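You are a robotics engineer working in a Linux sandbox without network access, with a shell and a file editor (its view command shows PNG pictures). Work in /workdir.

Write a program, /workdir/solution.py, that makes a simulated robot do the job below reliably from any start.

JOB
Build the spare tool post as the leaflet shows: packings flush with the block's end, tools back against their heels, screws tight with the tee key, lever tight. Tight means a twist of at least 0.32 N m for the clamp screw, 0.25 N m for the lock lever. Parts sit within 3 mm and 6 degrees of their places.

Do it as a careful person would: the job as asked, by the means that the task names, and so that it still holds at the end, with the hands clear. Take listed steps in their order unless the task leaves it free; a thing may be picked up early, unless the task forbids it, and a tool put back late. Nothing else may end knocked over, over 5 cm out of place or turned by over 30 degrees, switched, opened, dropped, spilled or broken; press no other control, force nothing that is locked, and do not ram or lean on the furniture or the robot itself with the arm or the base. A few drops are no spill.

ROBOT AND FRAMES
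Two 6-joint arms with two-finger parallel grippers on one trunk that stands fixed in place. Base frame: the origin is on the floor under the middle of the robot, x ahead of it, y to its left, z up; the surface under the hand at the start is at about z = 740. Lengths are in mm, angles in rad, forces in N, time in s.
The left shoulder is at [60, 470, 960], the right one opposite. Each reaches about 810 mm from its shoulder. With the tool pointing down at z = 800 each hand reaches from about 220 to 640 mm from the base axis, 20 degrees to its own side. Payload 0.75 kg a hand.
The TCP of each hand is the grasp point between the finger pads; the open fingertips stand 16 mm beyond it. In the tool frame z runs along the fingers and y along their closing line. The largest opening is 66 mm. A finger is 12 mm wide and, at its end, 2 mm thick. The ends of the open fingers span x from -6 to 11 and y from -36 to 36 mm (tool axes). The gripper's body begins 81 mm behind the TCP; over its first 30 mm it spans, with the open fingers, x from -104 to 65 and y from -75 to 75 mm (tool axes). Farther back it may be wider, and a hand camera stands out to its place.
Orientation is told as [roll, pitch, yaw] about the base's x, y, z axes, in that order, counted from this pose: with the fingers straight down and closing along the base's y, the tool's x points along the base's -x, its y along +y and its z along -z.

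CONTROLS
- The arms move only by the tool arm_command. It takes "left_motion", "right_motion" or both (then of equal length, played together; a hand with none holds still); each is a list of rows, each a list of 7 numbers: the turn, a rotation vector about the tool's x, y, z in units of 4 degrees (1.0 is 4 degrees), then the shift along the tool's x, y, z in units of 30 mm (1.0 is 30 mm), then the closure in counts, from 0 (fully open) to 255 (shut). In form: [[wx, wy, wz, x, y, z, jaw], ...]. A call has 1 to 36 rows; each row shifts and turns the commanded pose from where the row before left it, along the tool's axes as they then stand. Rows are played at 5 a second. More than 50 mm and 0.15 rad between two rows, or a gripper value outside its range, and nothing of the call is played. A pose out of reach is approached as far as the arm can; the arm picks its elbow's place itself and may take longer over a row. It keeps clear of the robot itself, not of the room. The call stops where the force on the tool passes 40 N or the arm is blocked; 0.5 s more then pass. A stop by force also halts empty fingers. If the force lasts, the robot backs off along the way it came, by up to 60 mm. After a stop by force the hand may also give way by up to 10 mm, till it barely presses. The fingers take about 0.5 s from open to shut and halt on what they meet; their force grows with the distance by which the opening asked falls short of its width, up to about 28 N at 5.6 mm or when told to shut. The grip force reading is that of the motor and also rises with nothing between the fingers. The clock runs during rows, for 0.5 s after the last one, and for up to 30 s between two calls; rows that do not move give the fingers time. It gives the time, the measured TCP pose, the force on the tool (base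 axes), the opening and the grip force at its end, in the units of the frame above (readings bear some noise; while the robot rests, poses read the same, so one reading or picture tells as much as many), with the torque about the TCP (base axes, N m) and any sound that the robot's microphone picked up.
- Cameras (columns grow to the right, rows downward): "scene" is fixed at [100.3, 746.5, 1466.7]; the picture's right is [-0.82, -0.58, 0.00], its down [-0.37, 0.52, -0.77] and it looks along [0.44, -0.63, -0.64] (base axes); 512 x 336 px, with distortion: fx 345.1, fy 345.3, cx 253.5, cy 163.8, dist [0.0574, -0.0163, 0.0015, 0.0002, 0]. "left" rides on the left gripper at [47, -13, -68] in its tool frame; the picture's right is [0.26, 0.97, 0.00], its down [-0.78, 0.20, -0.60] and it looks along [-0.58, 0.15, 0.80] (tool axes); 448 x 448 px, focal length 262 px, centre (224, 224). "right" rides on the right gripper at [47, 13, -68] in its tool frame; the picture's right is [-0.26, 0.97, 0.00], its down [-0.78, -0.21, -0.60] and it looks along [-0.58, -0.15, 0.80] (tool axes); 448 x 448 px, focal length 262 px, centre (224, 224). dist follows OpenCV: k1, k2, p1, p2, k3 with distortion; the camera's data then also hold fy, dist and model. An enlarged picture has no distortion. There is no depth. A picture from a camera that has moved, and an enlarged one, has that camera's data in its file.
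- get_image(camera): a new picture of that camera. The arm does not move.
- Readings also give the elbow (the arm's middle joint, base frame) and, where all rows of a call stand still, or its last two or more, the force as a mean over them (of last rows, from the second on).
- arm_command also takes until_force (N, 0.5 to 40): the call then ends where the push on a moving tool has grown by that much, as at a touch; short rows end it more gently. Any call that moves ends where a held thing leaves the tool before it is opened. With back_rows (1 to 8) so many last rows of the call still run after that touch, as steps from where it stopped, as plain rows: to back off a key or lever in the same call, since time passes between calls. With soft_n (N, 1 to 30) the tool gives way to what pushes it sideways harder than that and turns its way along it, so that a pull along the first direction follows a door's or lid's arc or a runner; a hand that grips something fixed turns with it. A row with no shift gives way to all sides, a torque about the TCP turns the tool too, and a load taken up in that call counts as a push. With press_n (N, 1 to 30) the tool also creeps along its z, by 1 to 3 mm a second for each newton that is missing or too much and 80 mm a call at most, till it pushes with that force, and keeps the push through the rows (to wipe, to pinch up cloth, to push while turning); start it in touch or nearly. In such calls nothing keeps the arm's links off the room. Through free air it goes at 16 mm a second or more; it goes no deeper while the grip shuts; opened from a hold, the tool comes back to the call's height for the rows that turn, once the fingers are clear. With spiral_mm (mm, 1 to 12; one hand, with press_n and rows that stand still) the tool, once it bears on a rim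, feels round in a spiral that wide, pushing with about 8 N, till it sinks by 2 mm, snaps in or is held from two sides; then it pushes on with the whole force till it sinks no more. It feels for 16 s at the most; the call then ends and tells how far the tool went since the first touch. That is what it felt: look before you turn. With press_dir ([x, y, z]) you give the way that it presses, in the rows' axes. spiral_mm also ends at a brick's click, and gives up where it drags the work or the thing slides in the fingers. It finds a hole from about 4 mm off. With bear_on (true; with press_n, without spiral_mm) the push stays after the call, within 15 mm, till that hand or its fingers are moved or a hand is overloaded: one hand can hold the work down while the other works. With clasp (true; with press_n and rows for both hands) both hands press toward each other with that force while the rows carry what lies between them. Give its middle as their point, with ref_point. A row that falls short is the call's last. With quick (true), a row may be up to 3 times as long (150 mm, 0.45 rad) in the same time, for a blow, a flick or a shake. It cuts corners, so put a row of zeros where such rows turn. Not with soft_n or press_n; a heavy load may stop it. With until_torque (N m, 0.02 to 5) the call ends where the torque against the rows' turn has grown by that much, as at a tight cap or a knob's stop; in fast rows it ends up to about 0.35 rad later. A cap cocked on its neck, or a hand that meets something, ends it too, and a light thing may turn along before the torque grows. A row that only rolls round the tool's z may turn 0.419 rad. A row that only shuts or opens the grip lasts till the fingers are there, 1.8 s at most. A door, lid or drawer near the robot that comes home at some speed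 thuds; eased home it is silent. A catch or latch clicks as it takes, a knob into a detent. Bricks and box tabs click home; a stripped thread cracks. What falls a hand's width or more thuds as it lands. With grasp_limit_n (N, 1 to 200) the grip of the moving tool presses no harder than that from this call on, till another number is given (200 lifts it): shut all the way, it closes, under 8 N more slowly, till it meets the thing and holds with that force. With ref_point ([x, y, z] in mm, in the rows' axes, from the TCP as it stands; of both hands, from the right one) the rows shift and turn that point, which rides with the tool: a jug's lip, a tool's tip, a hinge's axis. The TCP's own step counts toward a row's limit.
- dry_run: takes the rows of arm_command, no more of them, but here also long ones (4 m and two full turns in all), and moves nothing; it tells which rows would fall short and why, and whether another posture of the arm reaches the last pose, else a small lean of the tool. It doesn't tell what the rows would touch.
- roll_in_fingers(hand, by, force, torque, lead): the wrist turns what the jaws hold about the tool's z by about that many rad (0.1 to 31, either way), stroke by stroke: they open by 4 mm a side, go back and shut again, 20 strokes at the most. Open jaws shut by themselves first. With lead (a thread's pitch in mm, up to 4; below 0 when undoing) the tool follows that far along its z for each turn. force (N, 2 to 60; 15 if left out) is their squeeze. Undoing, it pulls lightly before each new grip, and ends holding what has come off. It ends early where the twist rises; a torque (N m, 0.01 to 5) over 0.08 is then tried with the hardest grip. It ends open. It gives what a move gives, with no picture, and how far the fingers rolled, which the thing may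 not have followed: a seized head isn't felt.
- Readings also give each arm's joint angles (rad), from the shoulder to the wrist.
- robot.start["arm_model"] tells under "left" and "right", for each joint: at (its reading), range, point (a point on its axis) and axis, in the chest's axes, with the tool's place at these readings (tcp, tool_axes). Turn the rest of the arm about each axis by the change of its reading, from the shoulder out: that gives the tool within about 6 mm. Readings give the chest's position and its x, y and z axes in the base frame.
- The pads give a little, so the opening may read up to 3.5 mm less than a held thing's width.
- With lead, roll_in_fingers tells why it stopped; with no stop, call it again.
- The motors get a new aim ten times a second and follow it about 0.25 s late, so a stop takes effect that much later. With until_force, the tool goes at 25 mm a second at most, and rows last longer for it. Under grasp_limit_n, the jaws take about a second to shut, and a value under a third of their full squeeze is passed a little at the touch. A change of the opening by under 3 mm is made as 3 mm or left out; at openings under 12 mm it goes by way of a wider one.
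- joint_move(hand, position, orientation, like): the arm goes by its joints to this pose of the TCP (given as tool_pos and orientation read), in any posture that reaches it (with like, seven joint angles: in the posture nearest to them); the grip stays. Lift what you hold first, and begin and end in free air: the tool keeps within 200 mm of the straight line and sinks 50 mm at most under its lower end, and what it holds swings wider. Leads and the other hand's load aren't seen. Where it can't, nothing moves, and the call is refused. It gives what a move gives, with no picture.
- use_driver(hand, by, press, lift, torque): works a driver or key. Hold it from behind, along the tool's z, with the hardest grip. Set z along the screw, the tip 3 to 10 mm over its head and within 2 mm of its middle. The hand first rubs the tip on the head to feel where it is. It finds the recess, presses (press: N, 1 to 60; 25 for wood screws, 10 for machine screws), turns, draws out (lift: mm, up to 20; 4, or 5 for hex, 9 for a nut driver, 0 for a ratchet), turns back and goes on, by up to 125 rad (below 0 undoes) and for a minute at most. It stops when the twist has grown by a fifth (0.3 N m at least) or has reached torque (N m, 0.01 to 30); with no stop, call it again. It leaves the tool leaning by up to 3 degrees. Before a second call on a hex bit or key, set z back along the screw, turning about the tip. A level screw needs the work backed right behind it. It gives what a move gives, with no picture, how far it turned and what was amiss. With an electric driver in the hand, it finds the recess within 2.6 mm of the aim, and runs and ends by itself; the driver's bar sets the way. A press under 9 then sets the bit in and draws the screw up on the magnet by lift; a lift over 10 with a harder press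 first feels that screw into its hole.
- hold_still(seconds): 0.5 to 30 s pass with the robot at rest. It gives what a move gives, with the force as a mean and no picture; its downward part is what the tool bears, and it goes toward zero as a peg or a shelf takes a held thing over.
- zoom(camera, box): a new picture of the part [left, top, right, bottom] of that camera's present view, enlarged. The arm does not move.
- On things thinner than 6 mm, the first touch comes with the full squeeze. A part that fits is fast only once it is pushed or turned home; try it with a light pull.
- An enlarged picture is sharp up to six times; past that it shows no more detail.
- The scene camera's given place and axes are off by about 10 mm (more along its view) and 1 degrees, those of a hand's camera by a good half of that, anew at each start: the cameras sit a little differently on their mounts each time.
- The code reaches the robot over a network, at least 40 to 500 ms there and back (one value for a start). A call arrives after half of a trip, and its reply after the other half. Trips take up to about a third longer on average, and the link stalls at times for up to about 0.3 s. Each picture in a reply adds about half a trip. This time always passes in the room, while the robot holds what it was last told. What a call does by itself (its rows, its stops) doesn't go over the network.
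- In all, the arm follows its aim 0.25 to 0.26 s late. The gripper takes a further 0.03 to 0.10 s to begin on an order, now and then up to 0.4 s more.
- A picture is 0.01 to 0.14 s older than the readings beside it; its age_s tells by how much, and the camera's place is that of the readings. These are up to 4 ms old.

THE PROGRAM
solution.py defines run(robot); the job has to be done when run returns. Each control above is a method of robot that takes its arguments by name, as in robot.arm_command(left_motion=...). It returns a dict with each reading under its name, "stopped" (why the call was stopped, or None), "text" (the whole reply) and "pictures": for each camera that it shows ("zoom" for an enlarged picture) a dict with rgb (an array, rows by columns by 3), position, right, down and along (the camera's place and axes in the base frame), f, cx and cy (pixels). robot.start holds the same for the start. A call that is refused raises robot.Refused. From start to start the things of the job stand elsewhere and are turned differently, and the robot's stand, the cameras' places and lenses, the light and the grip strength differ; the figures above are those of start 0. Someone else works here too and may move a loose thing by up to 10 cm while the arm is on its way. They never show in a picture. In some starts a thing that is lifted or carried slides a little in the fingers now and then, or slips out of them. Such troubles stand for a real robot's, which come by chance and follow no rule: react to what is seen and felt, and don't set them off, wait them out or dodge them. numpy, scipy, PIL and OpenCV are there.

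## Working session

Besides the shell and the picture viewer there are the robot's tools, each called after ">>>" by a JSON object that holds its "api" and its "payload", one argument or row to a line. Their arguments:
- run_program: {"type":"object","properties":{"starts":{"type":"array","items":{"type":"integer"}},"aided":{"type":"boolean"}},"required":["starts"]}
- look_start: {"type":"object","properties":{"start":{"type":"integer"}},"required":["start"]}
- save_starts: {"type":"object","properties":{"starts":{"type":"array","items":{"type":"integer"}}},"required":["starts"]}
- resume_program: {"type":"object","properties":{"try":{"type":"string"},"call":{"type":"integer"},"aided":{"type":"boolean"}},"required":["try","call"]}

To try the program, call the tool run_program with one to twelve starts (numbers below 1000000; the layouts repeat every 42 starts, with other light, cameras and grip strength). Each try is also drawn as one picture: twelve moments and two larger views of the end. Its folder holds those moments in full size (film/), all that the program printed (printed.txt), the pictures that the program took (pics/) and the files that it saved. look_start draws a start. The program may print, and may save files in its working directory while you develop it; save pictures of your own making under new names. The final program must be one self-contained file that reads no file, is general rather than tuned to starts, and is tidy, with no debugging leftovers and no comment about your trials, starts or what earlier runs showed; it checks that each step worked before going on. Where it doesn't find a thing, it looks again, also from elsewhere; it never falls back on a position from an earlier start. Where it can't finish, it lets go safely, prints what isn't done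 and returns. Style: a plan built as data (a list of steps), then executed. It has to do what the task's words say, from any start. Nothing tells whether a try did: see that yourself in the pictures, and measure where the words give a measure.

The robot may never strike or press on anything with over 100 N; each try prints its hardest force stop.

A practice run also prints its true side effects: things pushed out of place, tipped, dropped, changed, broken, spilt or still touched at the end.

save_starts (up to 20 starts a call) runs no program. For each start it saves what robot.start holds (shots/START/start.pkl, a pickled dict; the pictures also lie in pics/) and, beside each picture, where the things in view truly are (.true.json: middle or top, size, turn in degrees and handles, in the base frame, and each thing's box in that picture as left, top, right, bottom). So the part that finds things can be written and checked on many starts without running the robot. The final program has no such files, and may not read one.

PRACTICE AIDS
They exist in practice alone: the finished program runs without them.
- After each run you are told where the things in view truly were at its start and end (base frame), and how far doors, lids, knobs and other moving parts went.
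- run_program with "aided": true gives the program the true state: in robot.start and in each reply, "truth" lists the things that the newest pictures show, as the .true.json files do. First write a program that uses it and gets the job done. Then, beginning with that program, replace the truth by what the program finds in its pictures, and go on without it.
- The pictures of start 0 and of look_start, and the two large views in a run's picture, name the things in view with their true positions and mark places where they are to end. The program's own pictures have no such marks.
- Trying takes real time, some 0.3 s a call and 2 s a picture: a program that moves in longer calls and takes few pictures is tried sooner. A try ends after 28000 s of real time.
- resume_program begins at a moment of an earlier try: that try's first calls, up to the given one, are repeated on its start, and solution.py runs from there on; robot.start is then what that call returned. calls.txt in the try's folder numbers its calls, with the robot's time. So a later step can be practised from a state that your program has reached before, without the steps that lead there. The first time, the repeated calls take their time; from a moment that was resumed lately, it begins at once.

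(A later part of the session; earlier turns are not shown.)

```bash
cd /workdir && cat src/9_turn.py src/9_zplan.py
```

```text
# ---------------------------------------------------------------- screws

PITCH, LEAD_IN, SCREW_TRAVEL = 1.25, 6.6, 14.5
AJAR = 20


def start_thread(cell, kind, base, hole, lead_in):
    """Stands a screw or the lever in the plain mouth of its thread, and gives it a first part of a turn."""
    mouth, angles = base.pose @ at(*hole - lead_in * Z), np.arange(1, 5) * 12 * DEG
    arm, T = fetch(cell, kind, lambda t: [Stance(cell, t, mouth, [at(z=16), *swept(mouth, angles[:2])], turns(36))])
    thing, turn = arm.held, pose(inv(base.pose) @ T)

    def over(height):
        return base.pose @ at(*hole + height * Z) @ turn

    def free(U):
        return arm.leeway(U) > 0 and room(gripper_shape(round(arm.width + SPARE)), U, cell.obstacles()) > 0.8

    cell.travel(arm, over(16) @ inv(thing.in_hand))
    for _ in range(6):
        gauge(cell, arm, thing, base)
        off = gap(over(3), thing.pose)
        say('   over', off[:3] / DEG, off[3:])
        bring(arm, over(3))
        if length(off[3:5]) > 2.5 or length(off[:3]) > 3 * DEG:
            continue
        for height in (-2, -lead_in - 1):
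            arm.glide(over(height) @ inv(thing.in_hand), step=2, free=False)
            arm.settle(over(height) @ inv(thing.in_hand), thing.in_hand[:3, 3], 0.8, 1.6, tries=2, free=False)
        gauge(cell, arm, thing, base)
        say('   in', G(thing.pose, over(0)))
        if apply(inv(over(0)), thing.pose[:3, 3])[2] < 1.8 - lead_in:
            way = [over(-lead_in - 2) @ rz(-angle) @ inv(thing.in_hand) for angle in (0, *angles)]
            arm.glide(way[0], *itertools.takewhile(free, way[1:]), free=False)
            let_go(arm, 20)
            thing.mounted = True
            gauge(cell, arm, thing, base)
            say('   started', G(thing.pose, over(0)), tr(kind, thing.middle, 40))
            return thing
        bring(arm, over(5))
    raise Trouble(f'the {kind} does not go onto its thread')


def plan_strokes(cell, screw, head, sinking):
    """The arm, the tool pose at the start of the best stroke of the wrist round a head, and that stroke's angle."""
    rolls, points, best = np.arange(-160, 161, 10) * DEG, cell.obstacles(screw), (0, None)
    points = points[(length(points - head) < 190) & (points[:, 2] > head[2] - 22)]
    for tilt, arm, swing in itertools.product(np.arange(5, 46, 5) * DEG, cell.arms, np.arange(-60, 61, 20) * DEG):
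        T, worth = at(*head) @ tool_axes(arm.azimuth(head) + swing, tilt) @ at(z=-12.5), 1 - tilt / 2
        if 0.1 * worth < best[0] or arm.leeway(T) < 0.05 or arm.joints(T)[2] < 0.85:
            continue
        rolled = T @ np.array([rz(roll) for roll in rolls])
        fine = (arm.leeway(rolled) > 0.05) & (abs(rolled[:, 2, 1]) < 0.58)
        for z in (-sinking, 0):
            fine[fine] = [room(gripper_shape(AJAR), at(z=z) @ U, points) > 2.8 for U in rolled[fine]]
        turned = np.unwrap(heading(rolled[:, :3, 1].T))
        for first, span in itertools.product(range(len(rolls)), range(2, 15)):
            gain = (turned[first] - turned[min(first + span, len(rolls) - 1)]) / (span + 12) * worth
            if gain > best[0] and first + span < len(rolls) and fine[first:first + span + 1].all():
                best = gain, (arm, rolled[first], rolls[span] - rolls[0])
    if best[1] is None:
        raise Trouble('no hand can turn the screw')
    return best[1]


def twirl(cell, screw, head, sinking, more):
    """Turns a head with strokes of the wrist while it sinks by so much, and on for some more mm of thread."""
    arm, T, span = plan_strokes(cell, screw, head, sinking)
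    say('   strokes', arm.side, round(180 - lean(T) / DEG), round(span / DEG), arm.joints(T))
    cell.travel(arm, T @ rz(span / 2) @ at(z=-40), AJAR)
    arm.glide(T @ rz(span / 2) @ at(z=-8), step=8)
    arm.settle(T @ rz(span / 2), 12.5 * Z, 0.7, 1.0)
    arm.roll(-span / 2)
    arm.send()
    for sunk in np.arange(0, sinking + more, 0.75 * span * PITCH / (2 * np.pi)):
        start = at(z=-min(sunk, sinking)) @ T
        arm.settle(start, 12.5 * Z, 0.9, 1.0, tries=2)
        for opening, angle in ((0, span), (AJAR, -span)):
            arm.set_jaw(opening)
            arm.queue(arm.command)
            arm.roll(angle)
        try:
            arm.send(grasp_limit_n=8)
        except Slip:
            arm.grip(AJAR)
            arm.glide(start)
    arm.glide(arm.pose @ at(z=-40), free=False)
    return arm


def run_down(cell, screw, hole):
    """Turns a screw with the fingers until it stands on the tool."""
    block, last = cell.block, False
    for _ in range(10):
        left = apply(inv(block.pose), screw.pose[:3, 3])[2] - hole[2] + SCREW_TRAVEL
        say('   ran', round(left, 2), tr('screw', screw.middle), parts())
        if last and left < 0.45:
            return
        last = left < 2
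        sinking = max(left, 0) if last else 0.58 * left
        head = apply(block.pose, hole + (27 - SCREW_TRAVEL + max(left, 0)) * Z)
        arm = twirl(cell, screw, head, sinking, 0.6 * last)
        gauge(cell, arm, screw, block, [screw.pose @ at(z=-sinking * k) for k in (0.5, 1)])
    raise Trouble('the screw does not run down')


# ---------------------------------------------------------------- the key

SOCKET = Shape().line(*3.53 * circle(6), 3.53 * X)
HEAD_TOP = (30 - SCREW_TRAVEL) * Z
SEARCH = np.concatenate([[0 * X], circle(6), 1.7 * circle(12)[1::2], 2 * circle(6), 2.8 * circle(18)])
SCREW_TWIST, PRIED, BACKLASH = 0.9, 2.0, 12 * DEG


def find_socket(cell, hole):
    """How the hexagon in a screw's head is turned in the block, by a look from above."""
    block = cell.block
    top = apply(block.pose, hole + HEAD_TOP)
    arm = cell.nearest_arm(top)
    for swing in (0, 0.6, -0.6):
        if cell.look_from_above(arm, top, 170, swing):
            view = cell.view(arm, np.concatenate([apply(block.pose, block.shape.corners), [top]]), 1.0)
            view.target = top
            anchor(cell, [view], cell.slide)
            if remeasure(cell, [view], block):
                anchor(cell, [view], block)
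            view.blockers = view.hands + [(cell.slide.shape, cell.slide.pose)]
            starts = [view.slid(SOCKET, block.pose @ at(*hole + HEAD_TOP) @ rz(a * DEG), 12) for a in range(0, 60, 10)]
            fit = max((refine(SOCKET, T, belief((0.1, 0.1, 5), 0.5), [view], (5, 3, 2, 1.3, 1)) for T in starts),
                      key=lambda f: f.score)
            say('   socket', round(fit.score, 2), fit.points, P(inv(block.pose) @ fit.pose), ktr(top))
            if fit.score > 0.75 and fit.points >= 9:
                return heading((inv(block.pose) @ fit.pose)[:3, 0])
    raise Trouble('the socket of the screw is not seen')


def swing(arm, place, G):
    """The widest range of yaws through which an arm can turn the upright key with the grasp G."""
    T = at(*place) @ np.array(turns(72) * 2) @ G
    q = inverse(arm.side, T)
    fine = (arm.leeway(T) > 0.02) & (abs(q - np.roll(q, 1, 0)).max(1) < 0.5)
    runs = np.array(list(itertools.accumulate(fine, lambda n, f: (n + 1) * f, initial=0)))
    return (runs.argmax() - np.array([runs.max(), 1])) * 5 * DEG


def take_key(cell, costs):
    """Takes the key and passes it on until it is held in a way that has a finite cost."""
    key, widths = cell.locate('key'), grasps('key')[1]
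    start = Stance(cell, key, key.pose)
    arm = take(cell, start, *start.best(np.minimum(costs - costs.min(), np.where(widths < 10, 10, 20))))
    cell.key_yaw = heading(key.pose[:3, 0]) if cell.key_yaw is None else cell.key_yaw
    return regrip(cell, arm, costs)


def key_in_hand(cell, costs):
    holder = next((arm for arm in cell.arms if arm.held), None)
    return regrip(cell, holder, costs) if holder else take_key(cell, costs)


def turning_costs(cell):
    """Finite costs for the arms and the grasps on the key's bar that turn it farthest over all the screws."""
    (G, widths, _), heads = grasps('key'), apply(cell.slide.pose, np.add(SCREW_HOLES, HEAD_TOP + 3 * Z))
    costs = np.full((2, len(G)), np.inf)
    for (a, arm), g in itertools.product(enumerate(cell.arms), np.flatnonzero(widths > 10)):
        span = min(np.ptp(swing(arm, head, G[g])) for head in heads)
        costs[a, g] = 20 / np.clip(span, 0.1, 2.0)
    say('   spans', 20 / costs.min(1) / DEG)
    return np.where(costs < costs.min() + 1, costs, np.inf)


def sink(arm, aim, spacing):
    """Lowers the key's tip into a hole at aim(), trying all round till it sinks."""
    for offset in spacing * SEARCH:
        T = at(*offset) @ aim()
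        bring(arm, at(z=2.5) @ T, sideways=0.4)
        h = gap(arm.pose @ arm.held.in_hand, T)[3:]
        wiggle = [at(z=-7) @ T @ rz(turn * DEG) @ inv(arm.held.in_hand) for turn in (0, 6, -6, 0)]
        for way in (wiggle[:1], wiggle[1:]):
            arm.glide(*way, step=1.5, free=False)
            say('   peck', offset, h, G(arm.pose @ arm.held.in_hand, T))
            if (arm.pose @ arm.held.in_hand)[2, 3] < T[2, 3] - 2.8:
                return T
        draw_out(arm, T @ rz(-6 * DEG), 12 * DEG)
    raise Trouble('the key does not go in')


def draw_out(arm, T, easing):
    """Lifts the key out of a socket at T, turning it back so that it comes free."""
    for low, high in ((0, easing), (easing + 6 * DEG, 0), (-6 * DEG, easing)):
        way = [at(z=z) @ T @ rz(turn) for z, turn in ((-3, low), (3, (low + high) / 2), (10, high), (10, easing / 2))]
        arm.glide(*[U @ inv(arm.held.in_hand) for U in way], step=3, turn=0.05, free=False)
        arm.check_hold()
        if (arm.pose @ arm.held.in_hand)[2, 3] > T[2, 3] + 5:
            return
        say('   stuck', G(arm.pose @ arm.held.in_hand, T))
    raise Trouble('the key sticks in the socket')


def wrench(arm, T, span):
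    """Turns the key on from T in small steps; tells whether its twist has grown so that it pries the fingers."""
    slack, angle, effort = arm.opening, 0.0, 0.0
    while angle < span and effort < 1:
        angle = min(span, angle + (2 if effort > 0.45 else 6) * DEG)
        arm.glide(T @ rz(-angle) @ inv(arm.held.in_hand), free=False)
        effort = max((arm.opening - slack) / PRIED, arm.reply[arm.side + '_ft_torque'][2] / SCREW_TWIST)
        say('      wrench', round(angle / DEG), *FT(arm), arm.opening)
    return effort >= 1


def tighten(cell, hole):
    """Turns a screw with the key, which is set in anew after each stroke, until the twist is there."""
    yaw, block = find_socket(cell, hole), cell.block
    arm = key_in_hand(cell, turning_costs(cell))
    key = arm.held

    def aim():
        gauge(cell, arm, key, block)
        say('   ', G(key.pose, block.pose @ place), ktr(key.pose[:3, 3]))
        return block.pose @ place

    for _ in range(10):
        low, high = swing(arm, apply(block.pose, hole + HEAD_TOP), inv(key.in_hand)) - heading(block.pose[:3, 0])
        high = min(high, (low + high) / 2 + 55 * DEG)
        yaw = high - (high - yaw) % (60 * DEG)
        place = at(*hole + HEAD_TOP) @ rz(yaw)
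        cell.travel(arm, at(z=10) @ block.pose @ place @ inv(key.in_hand))
        T = sink(arm, aim, 1.2)
        cell.make_room(arm, [arm.joints(T @ rz(-a) @ inv(key.in_hand)) for a in np.linspace(0, yaw - low, 8)])
        tight = wrench(arm, at(z=-7) @ T, yaw - low)
        eased = T @ rz(heading((inv(T) @ arm.pose @ key.in_hand)[:3, 0]) + 8 * DEG * tight)
        draw_out(arm, eased, BACKLASH)
        if tight:
            return
        yaw = heading((inv(block.pose) @ eased)[:3, 0]) + BACKLASH
    raise Trouble('the screw does not get tight')


def stow_key(cell):
    """Stands the key in its block, turned as it was."""
    stand = cell.locate('key block')
    key = next((arm.held for arm in cell.arms if arm.held), None) or cell.locate('key')
    away = at(*80 * unit((shoulder('right') - stand.middle) * [1, 1, 0]) + 45 * Z)

    def home():
        return at(*apply(stand.pose, 6 * Z)) @ rz(cell.key_yaw)

    arm = key_in_hand(cell, Stance(cell, key, home(), [at(z=15), at(z=40), away], turns(1)).verified())
    cell.travel(arm, away @ home() @ inv(arm.held.in_hand))
    view = cell.view(arm)
    find_in_hand(arm, [cell.aimed(view, arm.held)])
    guess = cell.aimed(view, stand).slid(stand.shape, stand.pose, 20, level=True)
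    if not remeasure(cell, [view], stand, [guess]):
        raise Trouble('the block of the key is not where it was')
    say('   stand', P(stand.pose), P(guess), P(arm.held.pose), ktr())
    cell.travel(arm, at(z=36) @ home() @ inv(arm.held.in_hand))
    T = sink(arm, lambda: at(z=28) @ home(), 1.7)
    arm.glide(at(z=-28) @ T @ inv(arm.held.in_hand), step=4, free=False)
    say('   down', G(arm.pose @ arm.held.in_hand, home()))
    let_go(arm)


def square_block(cell):
    """Turns the block, which the key has swung against its pin, back to the middle of its play."""
    tool, block = cell.fitted['tool', 0], cell.block
    examine(cell, tool, block)
    for _ in range(3):
        yaw = heading((inv(cell.slide.pose) @ block.pose)[:3, 0])
        say('   yaw', yaw / DEG, parts())
        if abs(yaw) < 2 * DEG:
            return
        motion, = swept(block.pose, [1.3 * yaw])
        clamped = [(t, inv(block.pose) @ t.pose) for (kind, _), t in cell.fitted.items() if kind in COUNTS]
        gauge(cell, shift(cell, tool, motion), tool, block)
        for thing, place in clamped:
            thing.pose = block.pose @ place
    if abs(heading((inv(cell.slide.pose) @ block.pose)[:3, 0])) > 5.5 * DEG:
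        raise Trouble('the block does not stand square')


# ---------------------------------------------------------------- the lever

LEVER_PITCH, LEVER_LEAD_IN, LEVER_SEAT, LEVER_TWIST = 1.5, 4.0, 83.6, 0.85


def crank(cell, lever, count):
    """Pushes the handle round with the shut fingers, for so many turns or until it resists."""
    here = inv(cell.slide.pose) @ lever.pose
    first, height = heading(here[:3, 0]) + 55 * DEG, here[2, 3]

    def pin(axes, angle):
        sunk = max(LEVER_SEAT, height - LEVER_PITCH * angle / (2 * np.pi))
        return at(*apply(cell.slide.pose @ rz(first - angle), (48, 0, sunk + 34.5))) @ axes @ at(-2, 0, 2)

    azimuths = {arm: arm.azimuth(cell.slide.pose[:3, 3]) for arm in cell.arms}
    options = [(arm, tool_axes(azimuths[arm], tilt * DEG), tilt) for arm in cell.arms for tilt in range(5, 60, 5)]
    cost, arm, axes = min(((strain(arm, [pin(axes, a) for a in np.arange(12) * 30 * DEG]) + tilt / 12, arm, axes)
                           for arm, axes, tilt in options), key=lambda option: option[0])
    if cost == np.inf:
        raise Trouble('no hand can push the lever round')
    cell.travel(arm, pin(axes, 0) @ at(z=-45), 0)
    angles = np.arange(0, 2 * np.pi * count + 55 * DEG, 20 * DEG)
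    cell.make_room(arm, [arm.joints(pin(axes, a)) for a in angles[:18]])
    arm.glide(pin(axes, 0), step=8)
    quick = 1 + max(0, int(18 * (height - LEVER_SEAT - 1.0) / LEVER_PITCH))
    for way in [angles[:quick], *angles[quick:, None]]:
        arm.follow([arm.joints(pin(axes, a)) for a in way], free=False)
        lag = gap(pin(axes, way[-1]), arm.pose)[3:]
        say('      crank', round(way[-1] / DEG), lag)
        if length(lag) > 14:
            break
    arm.glide(arm.pose @ at(z=-50), free=False)
    sunk = max(LEVER_SEAT, height - LEVER_PITCH * way[-1] / (2 * np.pi))
    lever.pose = cell.slide.pose @ at(z=sunk) @ rz(first - way[-1])
    gauge(cell, arm, lever, cell.slide, [lever.pose @ turn for turn in turns(18)] + [lever.pose @ at(z=height - sunk)])
    say('   cranked', P(inv(cell.slide.pose) @ lever.pose), tr('lever', lever.middle, 60))


def run_lever_down(cell, lever):
    for _ in range(5):
        left = apply(inv(cell.slide.pose), lever.pose[:3, 3])[2] - LEVER_SEAT
        if left < 0.7:
            return
        crank(cell, lever, (left + 0.4) / LEVER_PITCH)
    raise Trouble('the lever does not run down')


def tighten_lever(cell, lever):
    """Pulls the handle round, grip after grip, until the twist about the stud is there."""
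    by_handle = np.where(grasps('lever')[1] < 10, 0, np.inf)
    for _ in range(12):
        stances = {span: Stance(cell, lever, lever.pose, swept(lever.pose, np.linspace(0, span * DEG, 5)))
                   for span in (96, 72, 48, 24)}
        span = min(stances, key=lambda span: (stances[span].costs + by_handle).min() + 400 / span)
        a, g = stances[span].best(by_handle)
        arm, angle, twist_felt = cell.arms[a], 0, 0.0
        close_on(cell, arm, lever, lever.pose, g)
        T = lever.pose
        while angle < span and twist_felt < LEVER_TWIST:
            angle += 4 if twist_felt > LEVER_TWIST / 2 else 8
            arm.glide(T @ rz(-angle * DEG) @ inv(lever.in_hand), free=False)
            force, torque = (np.array(arm.reply[arm.side + reading]) for reading in ('_contact_force', '_ft_torque'))
            twist_felt = torque[2] + np.cross(arm.pose[:3, 3] - T[:3, 3], force)[2] / 1000
            say('      pull', angle, round(twist_felt, 2), G(arm.pose @ lever.in_hand, T @ rz(-angle * DEG)), *FT(arm), arm.opening)
        arm.check_hold()
        let_go(arm)
        lever.pose = T @ rz(heading((inv(T) @ lever.pose)[:3, 0]))
        gauge(cell, arm, lever, cell.slide, [lever.pose @ rz(back * DEG) for back in (10, 20)])
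        say('   pulled', P(inv(cell.slide.pose) @ lever.pose), tr('lever', lever.middle, 60))
        if twist_felt >= LEVER_TWIST:
            return
    raise Trouble('the lever does not get tight')


# ---------------------------------------------------------------- the steps of the job

def calibrate(cell):
    cell.sightings.clear()
    for arm in cell.arms:
        cell.find_fingers(arm)
        cell.travel(arm, cell.home(arm))
    for arm in cell.arms:
        cell.calibrate(arm)


def bring_within_reach(cell):
    """Moves the parts that the finished post would shield from both hands."""
    block = cell.slide.pose @ at(z=8)
    post = [Thing('block', block), Thing('collar', block @ at(z=42))]
    post += [Thing(kind, block @ place @ on) for place in PACKING_PLACES
             for kind, on in (('packing', at()), ('tool', ON_PACKING))]
    for thing in cell.standing():
        if thing.kind in PINCHES and thing.kind != 'key' and length(thing.middle - cell.slide.middle) < 260:
            everything, cell.things = cell.things, [t for t in cell.things if t.kind not in PINCHES] + post
            stances = (Stance(cell, thing, thing.pose, skew=skew * DEG) for skew in (0, 28, -28, 56, -56))
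            shielded = not any(stance.is_possible() for stance in stances)
            cell.things = everything
            if shielded and cell.inspect(thing):
                move_aside(cell, thing)


def put_on_stud(cell, kind, base, height, hovers):
    thread_on(cell, kind, cell.all(base)[0], height, hovers)


def put_in_slot(cell, kind, slot):
    if (kind, slot) not in cell.fitted:
        if kind == 'packing':
            cell.fitted[kind, slot] = slide_in(cell, kind, PACKING_PLACES[slot], 20 * slot, 4)
        else:
            cell.fitted[kind, slot] = slide_in(cell, kind, PACKING_PLACES[slot] @ ON_PACKING, 8 * slot, 2.3)
    set_right(cell, kind, slot)


def put_in_screw(cell, number):
    if ('screw', number) in cell.fitted:
        examine(cell, cell.fitted['screw', number], cell.block)
    else:
        cell.fitted['screw', number] = start_thread(cell, 'screw', cell.block, SCREW_HOLES[number], LEAD_IN)
    run_down(cell, cell.fitted['screw', number], SCREW_HOLES[number])


def put_on_lever(cell):
    if ('lever', 0) in cell.fitted:
        lever = cell.fitted['lever', 0]
        examine(cell, lever, cell.slide, [lever.pose @ turn for turn in turns(18)])
    else:
        lever = cell.fitted['lever', 0] = start_thread(cell, 'lever', cell.slide, STUD_TOP * Z, LEVER_LEAD_IN)
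    run_lever_down(cell, lever)
    tighten_lever(cell, lever)


def clear_hands(cell):
    for arm in cell.arms:
        cell.travel(arm, cell.home(arm))


SLOTS = [(kind, slot) for kind in ('packing', 'tool') for slot in (0, 1)]
PLAN = [
    ('calibrate the arms on the slide', calibrate),
    ('find the parts', Cell.survey),
    ('bring the parts within reach', bring_within_reach),
    ('put the sleeve on', put_on_stud, 'sleeve', 'slide', 0, [STUD_TOP + 3]),
    ('put the ring on', put_on_stud, 'ring', 'sleeve', 0, [STUD_TOP + 4, 51]),
    ('put the block on', put_on_stud, 'block', 'sleeve', 8, [96, 44]),
    *[(f'put {kind} {slot + 1} in', put_in_slot, kind, slot) for kind, slot in SLOTS],
    *[(f'run screw {number + 1} down', put_in_screw, number) for number in range(4)],
    *[(f'check {kind} {slot + 1}', set_right, kind, slot) for kind, slot in SLOTS],
    *[(f'tighten screw {number + 1}', tighten, hole) for number, hole in enumerate(SCREW_HOLES)],
    ('put the key back', stow_key),
    ('square the block', square_block),
    ('put the collar on', put_on_stud, 'collar', 'slide', 50.3, [STUD_TOP - 47]),
    ('put the washer on', put_on_stud, 'washer', 'slide', 78.6, [STUD_TOP - 75]),
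    ('put the lever on and tighten it', put_on_lever),
    ('take the hands away', clear_hands),
]
ATTEMPTS = 4


def back_out(cell, arm):
    """Frees a hand, and what it holds, from whatever they are close to."""
    arm.rows, points = [], cell.obstacles()
    if not arm.held:
        arm.grip(arm.opening + 6 * (arm.jaw > 250 and arm.opening > 2))
    load = room(arm.held.shape, arm.pose @ arm.held.in_hand, points) if arm.held else np.inf
    if min(load, room(gripper_shape(round(arm.opening)), arm.pose, points)) < 8:
        arm.glide(arm.way_out if arm.held else arm.pose @ at(z=-LOOK), step=6, free=False)


def lay_down(cell, arm):
    """Lays the held thing on the table: as it is meant to rest if the grasp allows that, else as it is held."""
    thing = arm.held
    places = [T @ turn for T in resting_poses(cell, thing) for turn in SYMMETRIES.get(thing.kind, turns(1))]
    places += [at(*T[:2, 3], TABLE) @ turn @ resting(thing.kind, pose(arm.pose @ thing.in_hand))
               for T in resting_poses(cell, thing)[::12] for turn in turns(12)]
    tools = np.array(places) @ inv(thing.in_hand)
    costs = strain(arm, [tools, at(z=30) @ tools]) + 20 * (np.arange(len(places)) >= len(places) - 36)
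    for k in costs.argsort()[:200]:
        if costs[k] < np.inf and room(gripper_shape(round(arm.width + SPARE)), tools[k], cell.obstacles()) > 0.5:
            cell.travel(arm, at(z=30) @ tools[k])
            arm.glide(tools[k], step=6, free=False)
            return let_go(arm)
    raise Trouble(f'there is no place to lay the {thing.kind} down')


def recover(cell, keep_key):
    """Brings both arms back to where any step can begin."""
    for arm in cell.arms:
        if arm.held and arm.held.mounted or arm.held and arm.held is arm.twin.held:
            let_go(arm)
        back_out(cell, arm)
    for arm in cell.arms:
        if arm.held and arm.held.kind != 'key':
            lay_down(cell, arm)
        elif arm.held and not keep_key:
            stow_key(cell)
    for arm in cell.arms:
        if not arm.held:
            cell.travel(arm, cell.home(arm))


def attempt(robot, action, *arguments):
    """Tells whether an action went through; prints the reason if not."""
    try:
        action(*arguments)
        return True
    except (Trouble, robot.Refused) as trouble:
        print(f'{trouble}')
        say('   TROUBLE', traceback.format_exc(limit=-3))
        return False


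def execute(robot, cell, plan):
    for number, (name, action, *arguments) in enumerate(plan):
        say('#####', name)
        for tries_left in reversed(range(ATTEMPTS)):
            if attempt(robot, action, cell, *arguments):
                break
            any(attempt(robot, recover, cell, tries_left > 0) for _ in range(3))
        else:
            print('Not done:', '; '.join(step[0] for step in plan[number:]))
            return
        keep(cell, PLAN.index(plan[number]))
    print('The tool post is built.')
```

```bash
cd /workdir && cat src/2_vision.py src/4_find.py
```

```text
# ---------------------------------------------------------------- models and how they are fitted to pictures

class Shape:
    """A union of convex solids, with the edges that a camera sees on them."""

    def __init__(self):
        self.solids, self.lines, self.rims, self.rods, self.sampled = [], [], [], [], {}

    def hull(self, corners, paint='steel'):
        self.solids.append((ConvexHull(corners), paint))
        return self

    def line(self, *corners):
        self.lines += [np.array(pair, float) for pair in zip(corners, corners[1:])]
        return self

    def rim(self, centre, radius, normal=Z):
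        self.rims.append((along(normal, centre), radius))
        return self

    def box(self, low, high, paint='steel', edges='xyz'):
        corners = np.array(list(itertools.product(*zip(low, high))), float)
        for a, b in itertools.combinations(corners, 2):
            if (a != b).sum() == 1 and 'xyz'[(a != b).argmax()] in edges:
                self.line(a, b)
        return self.hull(corners, paint)

    def rounded_box(self, low, high, radius, paint):
        inner = Shape().box(np.add(low, radius), np.subtract(high, radius))
        self.rods += [(along(b - a, a), length(b - a), radius) for a, b in inner.lines]
        bulges = radius * unit(np.array(list(itertools.product((-1, -0.4, 0, 0.4, 1), repeat=3))))
        return self.hull((inner.corners[:, None] + bulges).reshape(-1, 3), paint)

    def rod(self, start, end, radius, paint='steel', rims=(0, 1)):
        T, height = along(np.subtract(end, start), start), length(np.subtract(end, start))
        self.rods.append((T, height, radius))
        self.rims += [(T @ at(z=k * height), radius) for k in rims]
        return self.hull(np.concatenate([apply(T @ at(z=z), radius * circle(16)) for z in (0, height)]), paint)

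    def planes(self):
        faces = [np.unique(hull.equations.round(6), axis=0) for hull, _ in self.solids]
        return np.concatenate(faces), np.cumsum([0] + [len(f) for f in faces[:-1]])

    def corners(self):
        return np.concatenate([hull.points[hull.vertices] for hull, _ in self.solids])

    def middle(self):
        return (self.corners.min(0) + self.corners.max(0)) / 2

    def radius(self):
        return length(self.corners - self.middle).max()

    def skin(self):
        """Points all over the surface, and the paint of each."""
        points, paints = [], []
        for hull, paint in self.solids:
            found, step = [], np.clip(np.cbrt(hull.volume) / 10, 1.5, 5 if self.radius < 200 else 10)
            for triangle in hull.points[hull.simplices]:
                n = int(2 * length(triangle - triangle[[1, 2, 0]]).max() / step) + 1
                i, j = np.triu_indices(n + 1)
                found.append(np.stack([i, j - i, n - j], 1) @ triangle / n)
            found = np.concatenate(found)
            points.append(found[np.unique(np.floor(found / step + 0.01), axis=0, return_index=True)[1]])
            paints += [paint] * len(points[-1])
        return np.concatenate(points), np.array(paints)

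    def distance(self, points):
        """How far each point is outside the shape (less than the true distance near corners)."""
        planes, firsts = self.planes
        return np.maximum.reduceat(points @ planes[:, :3].T + planes[:, 3], firsts, 1).min(1)

    def hides(self, eye, points, inset=0.25):
        planes, firsts = self.planes
        near = points @ planes[:, :3].T + planes[:, 3] + inset
        fall = near - (planes[:, :3] @ eye + planes[:, 3] + inset)
        cut = near / np.where(abs(fall) < 1e-9, 1e-9, fall)
        enter = np.maximum.reduceat(np.where(fall > -1e-9, cut, 0), firsts, 1)
        leave = np.minimum.reduceat(np.where(fall > -1e-9, 1, cut), firsts, 1)
        return (np.maximum(enter, 0) < np.minimum(leave, 1)).any(1)

    def edges(self, eye, step):
        """Points on the edges that the shape itself leaves in sight, and the edges' directions."""
        step = 1.4 ** round(np.log(step) / np.log(1.4))
        if step not in self.sampled:
            pieces = [sample_line(a, b, step) for a, b in self.lines]
            for T, radius in self.rims:
                ring = circle(max(8, int(2 * np.pi * radius / step)))
                pieces.append((apply(T, radius * ring), np.cross(Z, ring) @ T[:3, :3].T))
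            self.sampled[step] = [tuple(np.concatenate(part) for part in zip(*pieces))]
        pieces = list(self.sampled[step])
        for T, height, radius in self.rods:
            e = apply(inv(T), eye)
            for side in (-1, 1):
                foot = T @ rz(heading(e) + side * np.arccos(min(1, radius / length(e[:2]))))
                pieces.append(sample_line(*apply(foot, [[radius, 0, 0], [radius, 0, height]]), step))
        points, directions = (np.concatenate(part) for part in zip(*pieces))
        seen = ~self.hides(eye, points) if self.solids else np.ones(len(points), bool)
        return points[seen], directions[seen]


def circle(n):
    a = np.arange(n) * 2 * np.pi / n
    return np.stack([np.cos(a), np.sin(a), 0 * a], 1)


def sample_line(a, b, step):
    n = max(1, int(length(b - a) / step))
    return a + np.outer((np.arange(n) + 0.5) / n, b - a), np.tile(unit(b - a), (n, 1))


MARGIN = 60
TINTS = {'table': [(0.3, 0.1), (0.45, 0.16)], 'steel': [(0.06, 0.04), (0.14, 0.16)],
         'brass': [(0.23, 0.6), (0.08, 0.4)], 'wood': [(0.28, 0.4)], 'bronze': [(0.52, 0.42), (0.65, 0.6)],
         'green': [(-0.45, 0.4)], 'red': [(0.8, 0.12)]}
PAINTS = [*TINTS, 'dark']


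def edge_strength(across, lengthwise):
    g = np.maximum(across - 1.5 * lengthwise, 0) ** 2
    return g / (g + 0.025 ** 2)


class View:
    """A picture with the pose of its camera, and the (shape, pose) pairs that may block its sight."""

    def __init__(self, picture, camera, blockers=()):
        self.rgb, self.f, self.camera, self.blockers = picture['rgb'], picture['f'], camera, list(blockers)
        self.centre = np.array([picture['cx'], picture['cy']]) - 0.5
        smooth = cv2.GaussianBlur(self.rgb.astype(np.float32), (0, 0), 1.0)
        level = cv2.GaussianBlur(smooth.mean(2), (0, 0), 5)[..., None] + 14
        self.gx, self.gy = (cv2.Sobel(smooth, cv2.CV_32F, *d, scale=1 / 8) / level for d in ((1, 0), (0, 1)))

    def pixels(self, points):
        P = apply(inv(self.camera), points)
        return self.centre + self.f * P[..., :2] / np.maximum(P[..., 2:], 1)

    def ground(self, pixels, height):
        """Where the rays through these pixels meet a level plane."""
        flat = (np.asarray(pixels, float) - self.centre) / self.f
        rays = flat @ self.camera[:3, :2].T + self.camera[:3, 2]
        return self.camera[:3, 3] + rays * (height - self.camera[2, 3]) / np.minimum(rays[..., 2:], -0.05)

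    def sees(self, points):
        u, eye = self.pixels(points), self.camera[:3, 3]
        seen = ((u > 2) & (u < len(self.rgb) - 3)).all(1) & ((points - eye) @ self.camera[:3, 2] > 15)
        for shape, T in self.blockers:
            rays, middle = points[seen] - eye, apply(T, shape.middle) - eye
            if (length(np.cross(unit(rays), middle)) < shape.radius).any():
                seen[seen] = ~shape.hides(apply(inv(T), eye), apply(inv(T), points[seen]))
        return seen

    def outline(self, shape, T, spacing=7):
        """The points of a shape's edges in sight, their pixels and the edges' normals there."""
        eye = apply(inv(T), self.camera[:3, 3])
        points, directions = shape.edges(eye, max(0.5, spacing * length(eye) / self.f))
        points = apply(T, points)
        seen = self.sees(points)
        points, directions = points[seen], directions[seen] @ T[:3, :3].T
        u = self.pixels(points)
        return points, u, unit(self.pixels(points + 0.01 * directions) - u)[:, ::-1] * [1, -1]

    def crossings(self, u, normals, reach):
        """The picture's edges met along each normal: how far away they are and how clear."""
        steps, tangents = np.arange(-reach, reach + 1), normals[:, ::-1] * [1, -1]
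        gx = gy = 0
        for aside in (-1.5, 0, 1.5):
            where = ((u + aside * tangents)[:, None] + steps[:, None] * normals[:, None]).astype(np.float32)
            gx, gy = (s + cv2.remap(g, where, None, cv2.INTER_LINEAR) / 3 for s, g in ((gx, self.gx), (gy, self.gy)))
        across, lengthwise = (length(gx * d[:, None, :1] + gy * d[:, None, 1:]) for d in (normals, tangents))
        a, b, c = across[:, :-2], across[:, 1:-1], across[:, 2:]
        offsets = steps[1:-1] + np.clip((a - c) / np.minimum(2 * (a - 2 * b + c), -1e-9), -0.5, 0.5)
        return offsets, np.where((b >= a) & (b > c), edge_strength(b, lengthwise[:, 1:-1]), 0)

    def edge_maps(self):
        """For eight directions, how near each pixel is to an edge with that normal."""
        maps = []
        for c, s, _ in circle(16)[:8]:
            g = edge_strength(length(self.gx * c + self.gy * s), length(self.gy * c - self.gx * s))
            maps.append(cv2.GaussianBlur(cv2.dilate(g.astype(np.float32), np.ones((3, 3))), (0, 0), 1.5))
        return np.pad(maps, ((0, 0), (MARGIN, MARGIN), (MARGIN, MARGIN)))

    def paints(self):
        """How much each pixel looks like each paint, by the logarithms of red / green and green / blue."""
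        logs = np.log(cv2.GaussianBlur(self.rgb.astype(np.float32), (0, 0), 1.0) + 18)
        u, v, level = logs[..., 0] - logs[..., 1], logs[..., 1] - logs[..., 2], logs[..., 0]
        misfit = np.array([np.min([(u - a) ** 2 + (v - b) ** 2 for a, b in tints], 0) for tints in TINTS.values()])
        like = np.exp((misfit.min(0) - misfit) / 0.01)
        like /= like.sum(0)
        glare = like[1] * (self.rgb[..., 1] > 225) / 2
        like[1:3] += [-glare, glare]
        usual = np.average(level, weights=like[0] + 1e-6)
        return np.dstack([*like, like[1] * np.clip(0.5 + 3 * (usual - level), 0, 1)])

    def silhouette(self, *placed):
        """For each pixel, the number of the paint that the (shape, pose) pairs put there, else 0."""
        mask = np.zeros(self.rgb.shape[:2], np.uint8)
        for shape, T in placed:
            for hull, paint in shape.solids:
                corners = apply(T, hull.points)
                if ((corners - self.camera[:3, 3]) @ self.camera[:3, 2]).max() > 15:
                    outline = cv2.convexHull(np.int32(8 * self.pixels(corners)))
                    cv2.fillConvexPoly(mask, outline, PAINTS.index(paint), shift=3)
        return mask

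    def clear(self):
        """The pixels that no blocker covers."""
        return cv2.erode(np.uint8(self.silhouette(*self.blockers) == 0), np.ones((5, 5)), borderValue=0)

    def scale(self, point):
        """Pixels to the mm at a point."""
        return self.f / length(point - self.camera[:3, 3])

    def overlap(self, shape, T):
        """How well a shape covers its paints, and leaves none of them uncovered close by."""
        mask = self.silhouette((shape, T))
        near = cv2.dilate(mask, np.ones((int(16 * self.scale(apply(T, shape.middle))) | 1,) * 2))
        where = (near > 0) & (self.clear > 0)
        paints, inside = self.paints[where], mask[where] > 0
        like = 0.6 * (1 - paints[:, 0]) + 0.4 * paints[np.arange(len(paints)), np.where(inside, mask[where], near[where])]
        return like[inside].sum() / (inside.sum() + like[~inside].sum() + 1)

    def best_shift(self, shape, T, reach):
        """The shift in pixels that lays a shape's edges best on the picture's, and how well."""
        points, u, normals = self.outline(shape, T, 8)
        total, reach = 0, int(min(reach, MARGIN))
        for (a, b), k in zip(u.round().astype(int) + MARGIN, np.round(heading(normals.T) * 8 / np.pi).astype(int) % 8):
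            total = total + self.edge_maps[k, b - reach:b + reach + 1:2, a - reach:a + reach + 1:2]
        if len(u) == 0:
            return np.zeros(2), 0.0
        return np.array(np.unravel_index(total.argmax(), total.shape))[::-1] * 2 - reach, total.max() / (len(u) + 5)

    def slid(self, shape, T, reach, level=False):
        """A pose moved across the picture, or on its level, to where its edges fit best."""
        middle = apply(T, shape.middle if shape.solids else np.zeros(3))
        shift, _ = self.best_shift(shape, T, reach)
        if level:
            return at(*self.ground(self.pixels(middle) + shift, middle[2]) - middle) @ T
        return at(*self.camera[:3, :2] @ shift * apply(inv(self.camera), middle)[2] / self.f) @ T


@dataclass
class Fit:
    pose: np.ndarray
    information: np.ndarray
    score: float
    points: int


def refine(shape, start, prior, views, widths=(8, 5, 3, 2, 1.3, 1), pivot=None):
    """Fits a shape's edges to the views.  The prior tells how well start is known, about the pivot."""
    to_pivot = np.eye(4) if pivot is None else at(*apply(inv(start), pivot))
    first = T = start @ to_pivot
    for width in widths:
        rows, offsets, strengths = [], [], []
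        for view in views:
            points, u, normals = view.outline(shape, T @ inv(to_pivot))
            if len(points) < 3:
                continue
            P = apply(inv(view.camera), points)
            pull = view.f / P[:, 2:] * np.c_[normals, -(normals * P[:, :2]).sum(1) / P[:, 2]] @ view.camera[:3, :3].T
            rows.append(np.c_[np.cross(points - T[:3, 3], pull), pull])
            for store, found in zip((offsets, strengths), view.crossings(u, normals, int(3 * width + 2))):
                store.append(found)
        if sum(map(len, rows)) < 8:
            return Fit(start, np.zeros((6, 6)), 0.0, 0)
        J, offsets, strengths = (np.concatenate(part) for part in (rows, offsets, strengths))
        step, so_far = np.zeros(6), gap(T, first)
        for _ in range(4):
            votes = strengths * np.exp(-0.5 * ((offsets - (J @ step)[:, None]) / width) ** 2)
            total = votes.sum(1)
            weights = total / (total + 0.25) / (2 * width) ** 2
            information = J.T @ (J * weights[:, None])
            wanted = (votes * offsets).sum(1) / (total + 1e-9)
            step = np.linalg.solve(information + prior, J.T @ (weights * wanted) - prior @ so_far)
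        T = nudge(T, step)
    score = (strengths * np.exp(-0.5 * ((offsets - (J @ step)[:, None]) / 1.5) ** 2)).max(1).mean()
    return Fit(T @ inv(to_pivot), information, score, len(J))



# ---------------------------------------------------------------- finding loose things

LAYERS = np.array([3, 9, 15, 22, 30, 42, 100])
CELL = 2.0


class Chart:
    """The paints that some views show on level grids over a part of the table."""

    def __init__(self, views, low, high):
        self.views, self.low, self.struck = views, np.asarray(low, float), []
        axes = [np.arange(a, b, CELL) for a, b in zip(low, high)]
        self.places = np.stack(np.meshgrid(*axes, [TABLE], indexing='ij'), -1)[:, :, 0]
        sums = np.zeros((len(LAYERS), *self.places.shape[:2], len(PAINTS)), np.float32)
        for view in views:
            K = np.array([[view.f, 0, view.centre[0]], [0, view.f, view.centre[1]], [0, 0, 1]])
            rays = np.dstack([*np.indices(view.clear.shape)[::-1], view.clear * 0 + 1]) @ np.linalg.inv(K).T
            steep = np.maximum(-unit(rays) @ view.camera[2, :3], 0)
            weighted = np.float32(view.paints * (view.clear * steep ** 4)[..., None])
            for layer, height in zip(sums, LAYERS):
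                grid = np.array([[0, CELL, low[0]], [CELL, 0, low[1]], [0, 0, TABLE + height], [0, 0, 1]])
                layer += cv2.warpPerspective(weighted, K @ inv(view.camera)[:3] @ grid, layer.shape[1::-1],
                                             flags=cv2.WARP_INVERSE_MAP | cv2.INTER_NEAREST)
        total = sums[..., :len(TINTS)].sum(3, keepdims=True)
        self.paints = sums / (total + 1e-6)
        self.looks = ((total > 0) - self.paints[..., :1] + self.paints) / 2
        bare = cv2.erode(np.uint8(self.paints[0, ..., 0] > 0.8), np.ones((7, 7)))
        patches = [c for c in cv2.findContours(bare, cv2.RETR_EXTERNAL, cv2.CHAIN_APPROX_SIMPLE)[0] if cv2.contourArea(c) > 150]
        self.table = cv2.fillConvexPoly(bare * 0, cv2.convexHull(np.concatenate(patches)), 1) if patches else bare + 1
        self.open = {paint: self.table.copy() for paint in PAINTS}

    def strike(self, shape, T):
        """Takes a thing that is accounted for out of the search."""
        self.struck.append((shape, T))
        for hull, paint in shape.solids:
            outline = cv2.convexHull(np.int32((apply(T, hull.points)[:, 1::-1] - self.low[::-1]) / CELL + 0.5))
            for struck in {paint} if paint == 'wood' else {paint, 'steel', 'dark'}:
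                cv2.polylines(cv2.fillConvexPoly(self.open[struck], outline, 0), [outline], True, 0, 4)

    def cells(self, points):
        index = np.round((points[..., :2] - self.low) / CELL).astype(int)
        return tuple(np.clip(index[..., k], 0, self.places.shape[k] - 1) for k in (0, 1))

    def guesses(self, kind, lie, count):
        """The poses at which a kind of thing, lying so, matches the paints best; each with its score."""
        points, layers, paints, weights = stencil(kind, lie)
        size, paint = int(SHAPES[kind].radius / CELL) | 1, np.bincount(paints).argmax()
        likely = cv2.blur(self.paints[np.bincount(layers).argmax(), ..., paint], (size, size)) > 0.12
        stride = 1 + size // 12
        seeds = self.places[::stride, ::stride][(likely & (self.open[PAINTS[paint]] > 0))[::stride, ::stride]]
        turns = 1 if is_round(kind) and lean(LIES[kind][lie]) < 0.1 else max(30, size // 4 * 2)
        yaws = np.arange(turns) * 2 * np.pi / turns
        scores = np.array([self.looks[(layers, *self.cells(seeds[:, None] + apply(rz(yaw), points)), paints)] @ weights
                           for yaw in yaws])
        found = []
        while len(found) < count and scores.max(initial=0) > 0.15:
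            turn, seed = np.unravel_index(scores.argmax(), scores.shape)
            found.append((scores[turn, seed] - 0.06 * (lie > 0), at(*seeds[seed]) @ rz(yaws[turn]) @ LIES[kind][lie]))
            scores[np.ix_(abs(wrap(yaws - yaws[turn])) < 20 * DEG, length(seeds - seeds[seed]) < 0.7 * size * CELL)] = 0
        return found

    def candidates(self, kind):
        """Poses of a kind of thing with their scores for paint, edges and outline, the best first."""
        shape, found = SHAPES[kind], []
        guesses = [g for lie in range(len(LIES[kind])) for g in self.guesses(kind, lie, 12 if kind == 'ring' else 5)]
        for score, T in sorted(guesses, key=lambda g: -g[0])[:14]:
            middle = apply(T, shape.middle)
            views = sorted(self.views, key=lambda v: -v.sees(apply(T, shape.corners)).mean() * v.scale(middle))[:2]
            T, looks = fit_lying(kind, T, views)
            if not any(same_place(shape, T, U) for other, U in self.struck if other is shape):
                found.append(((score + looks) / 3, T))
        return sorted(found, key=lambda f: -f[0])

    def pick_out(self, kind):
        """The pose of the clearest thing of a kind that is not yet accounted for, or None."""
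        for score, T in self.candidates(kind)[:1]:
            if score > 0.42:
                self.strike(SHAPES[kind], T)
                return turned_to_hole(T, self.views) if kind == 'ring' else T


def turned_to_hole(T, views):
    """A ring's pose, turned to where the views show its pin hole."""
    fits = [refine(PIN_HOLE, T @ turn, belief(0.1, 1.0), views, (3, 2, 1.3)) for turn in turns(36)]
    hole = apply(inv(T) @ max(fits, key=lambda f: f.score).pose, PIN)
    return T @ rz(heading(-hole))


def same_place(shape, A, B):
    a, b = (apply(T, shape.skin[0])[:, :2] for T in (A, B))
    return (KDTree(a).query(b)[0] < 4).mean() > 0.45


def is_round(kind):
    return kind in ('sleeve', 'collar', 'washer', 'screw')


@functools.lru_cache(None)
def stencil(kind, lie):
    """Points on top of a lying thing, which count for it, and points just round it, which count against it."""
    points, paints = SHAPES[kind].skin
    points = apply(LIES[kind][lie], points)
    layers = abs(points[:, 2:] - LAYERS).argmin(1)
    order = [k for k in np.argsort(-points[:, 2]) if abs(points[k, 2] - LAYERS[layers[k]]) < 7]
    top = np.array(order)[np.unique(np.round(points[order, :2] / 4), axis=0, return_index=True)[1]]
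    tree, rng = KDTree(points[top, :2]), np.random.default_rng(0)
    around = points[rng.choice(top, 4000), :2] + rng.uniform(-1, 1, (4000, 2)) * max(8, SHAPES[kind].radius / 8)
    distance, nearest = tree.query(around)
    inside, outside = rng.permutation(top)[:60], np.flatnonzero(distance > 4)[:60]
    like = np.concatenate([inside, top[nearest[outside]]])
    return (np.c_[np.concatenate([points[inside, :2], around[outside]]), 0 * like], layers[like],
            np.array([PAINTS.index(p) for p in paints[like]]),
            np.concatenate([np.full(len(inside), 1 / len(inside)), np.full(len(outside), -1 / len(outside))]))


def fit_lying(kind, T, views):
    """Fits a thing that lies about at T, and scores the fit.  Only a packing may lean on something."""
    shape = SHAPES[kind]
    scale = views[0].scale(apply(T, shape.middle))
    T = views[0].slid(shape, T, max(4, max(5, shape.radius / 10) * scale), level=True)
    prior = belief((8, 8, 8), (4, 4, 5)) if kind == 'packing' else belief((1, 1, 8), (4, 4, 1.5))
    T = refine(shape, T, prior, views, (6, 5, 4, 3, 2), apply(T, shape.middle)).pose
    fits = [(refine(shape, T, belief(0.7, 1.2), [view], (3, 2, 1.3), apply(T, shape.middle)), view) for view in views]
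    scores = [fit.score + view.overlap(shape, fit.pose) for fit, view in fits if fit.points]
    return T, np.mean(scores) if scores else 0.0
```

```bash
cd /workdir && cat tmp/ed.py && cat tmp/pl.py && cat exp/x20.py && python -c "import pyflakes" 2>&1; ls runs | tail -3
```

```text
def sub(f,a,b,n=1):
    f='/workdir/src/'+f;s=open(f).read(); assert s.count(a)>=1,(f,a); open(f,'w').write(s.replace(a,b) if n==0 else s.replace(a,b,n))
def cut(f,a,b,new):
    f='/workdir/src/'+f;s=open(f).read(); i=s.index(a); j=s.index(b,i) if b else len(s); open(f,'w').write(s[:i]+new+s[j:])
exec(open('/workdir/tmp/g.py').read())
import time
def cell_of(n):
    s=pickle.load(open(f'/workdir/runs/017_start{n}/state_survey.pkl','rb'))
    for t in s['things']: t['mounted']=t.pop('fitted')
    c=restore(None,s);c.things+=[Thing(k,T) for k,T in pickle.load(open(f'/workdir/tmp/found{n}.pkl','rb'))]
    c.table=c.slide.pose[:3,3]+np.array([(x,y,-53.6) for x in range(-200,300,12) for y in range(-590,550,12)]);c.table=c.table[c.table[:,0]>300];return c
if __name__=='__main__' and len(sys.argv)>1:
  rng=np.random.default_rng(int(os.environ.get('SEED',0))) if (os:=__import__('os')) else 0
  for n in map(int,sys.argv[1:]):
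    c=cell_of(n);S=c.slide.pose;B=S@at(z=8);out=[]
    if os.environ.get('SEED'):
        for t in c.things:
            if t.kind in('tool','screw','lever','block','ring','packing') and t.middle[2]<(752 if t.kind=='packing' else 765):
                T=about(t.middle,rz(rng.uniform(0,6.3)))@t.pose
                if room(t.shape,T,c.obstacles(t),floor=False)>8: t.pose=T
    up=lambda *z:[at(z=h) for h in z];sw=lambda T:swept(T,np.arange(1,5)*12*DEG)
    L=[('sleeve',S,up(50,100)),('ring',S,up(25,101,51)),('block',B,up(22,96,44)),('packing',B@at(-13,21.3,13.7),[at(y=13),at(y=26)]),('packing',B@at(-20,0,0)@rz(np.pi)@at(-13,21.3,13.7),[at(y=-13),at(y=-26)]),('tool',B@at(5,21.3,17),[at(y=13),at(y=26)]),('tool',B@rz(np.pi)@at(11,21.3,17),[at(y=-13),at(y=-26)])]+[('screw',B@at(*h)@at(z=-6.6),up(16)+sw(B@at(*h))) for h in SCREW_HOLES[::-1]]+[('collar',S@at(z=50),up(25,50)),('washer',S@at(z=78),up(11,22)),('lever',S@at(z=92.7),up(14)+sw(S))]
    for kind,T,way in L:
        th=next(t for t in c.all(kind) if not t.mounted);line=[];t=time.time();p0=th.middle;tot=0
        for hop in range(4):
            g=Stance(c,th,T,way,turns(24) if kind=='lever' else None)
            try: st,a,i,end=plan_transfer(c,th,[g])
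            except Trouble as e: line.append(f'FAIL{p0.round()}');break
            line.append('lr'[a]+(f'(skew{st.skew/DEG:.0f})' if st.skew else '')+f"{st.costs[a,:,i].min():.0f}/{end.costs[a,:,i].min():.0f}");th.pose=end.choice(a,i)
            if end is g: break
        th.pose=T;th.mounted=True
        if kind=='packing' and T[1,3]<S[1,3]: th.pose=at(20,0,-4)@T
        if kind=='screw': th.pose=at(z=-8)@T
        out.append(kind[:4]+':'+'>'.join(line)+(f'[{time.time()-t:.0f}s]' if time.time()-t>12 else ''))
    print(n,S[:2,3].round(),' '.join(out),flush=True)
CRANK=48.0
def crank_pose(cell, axes, angle, height):
    place = apply(cell.slide.pose, (CRANK * np.cos(angle), CRANK * np.sin(angle), height + 34.5))
    return at(*place) @ axes @ at(-2, 0, 4)
def experiment(robot):
    c=resume(robot,'055_start0','started');l=c.all('lever')[0]
    S=c.slide.pose
    def st(): T=inv(S)@l.pose;return heading(T[:3,0]),T[2,3]
    a0,h=st();arm=c.arms[0];axes=tool_axes(arm.azimuth(S[:3,3]),45*DEG)
    def enter():
        a0,h=st()
        T=crank_pose(c,axes,a0+50*DEG,h)
        c.travel(arm,at(z=30)@T,0);arm.glide(T,step=8);return a0+50*DEG,h
    for n in (5.5,):
        a,h=enter();D.tag='crank'
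        arm.follow([arm.joints(crank_pose(c,axes,a-d,h-1.5*d/2/np.pi)) for d in np.arange(0,n*2*np.pi,20*DEG)],False)
        say(FT(arm));arm.glide(at(z=30)@arm.pose,free=False)
        end=a-n*2*np.pi
        gauge(c,arm,l,c.slide,[S@at(z=h-n*p)@rz(end-k*DEG) for k in range(-15,91,15) for p in (1.5,)])
        say(n,P(inv(S)@l.pose),wrap(end)/DEG,tr('lever',l.middle,60))
    for k in range(6):
        for span in (90,70,50,30):
            s=Stance(c,l,l.pose,swept(l.pose,np.linspace(0,span*DEG,5)[1:]));s.costs[:,:,s.widths<20]=np.inf;v=s.verified()
            if v.min()<12: break
        a,g=np.unravel_index(v.argmin(),v.shape);arm=c.arms[a];say(span,arm.side,v.min(),apply(grasps('lever')[0][g],TIP))
        close_on(c,arm,l,l.pose,g);T=l.pose;big=0
        for ang in range(6,span+1,6):
            arm.glide(T@rz(-ang*DEG)@inv(l.in_hand),free=False);c.view(arm.twin)
            say('  ',ang,round(heading((inv(T)@arm.pose@l.in_hand)[:3,0])/DEG,1),*FT(arm),arm.opening,arm.reply[arm.side+'_grasp_force'],tr('lever',l.middle,90))
            big+=FT(arm)[1][2]>0.55
            if FT(arm)[1][2]>1.3: break
        let_go(arm);l.mounted=True
        gauge(c,arm,l,c.slide,[l.pose@rz(d*DEG) for d in range(0,span,15)]);say(P(inv(S)@l.pose),tr('lever',l.middle,90),tr('block',l.middle,90))
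        if big>3: break
Traceback (most recent call last):
  File "<string>", line 1, in <module>
    import pyflakes
ModuleNotFoundError: No module named 'pyflakes'
055_start0
056_start0
057_start0
```

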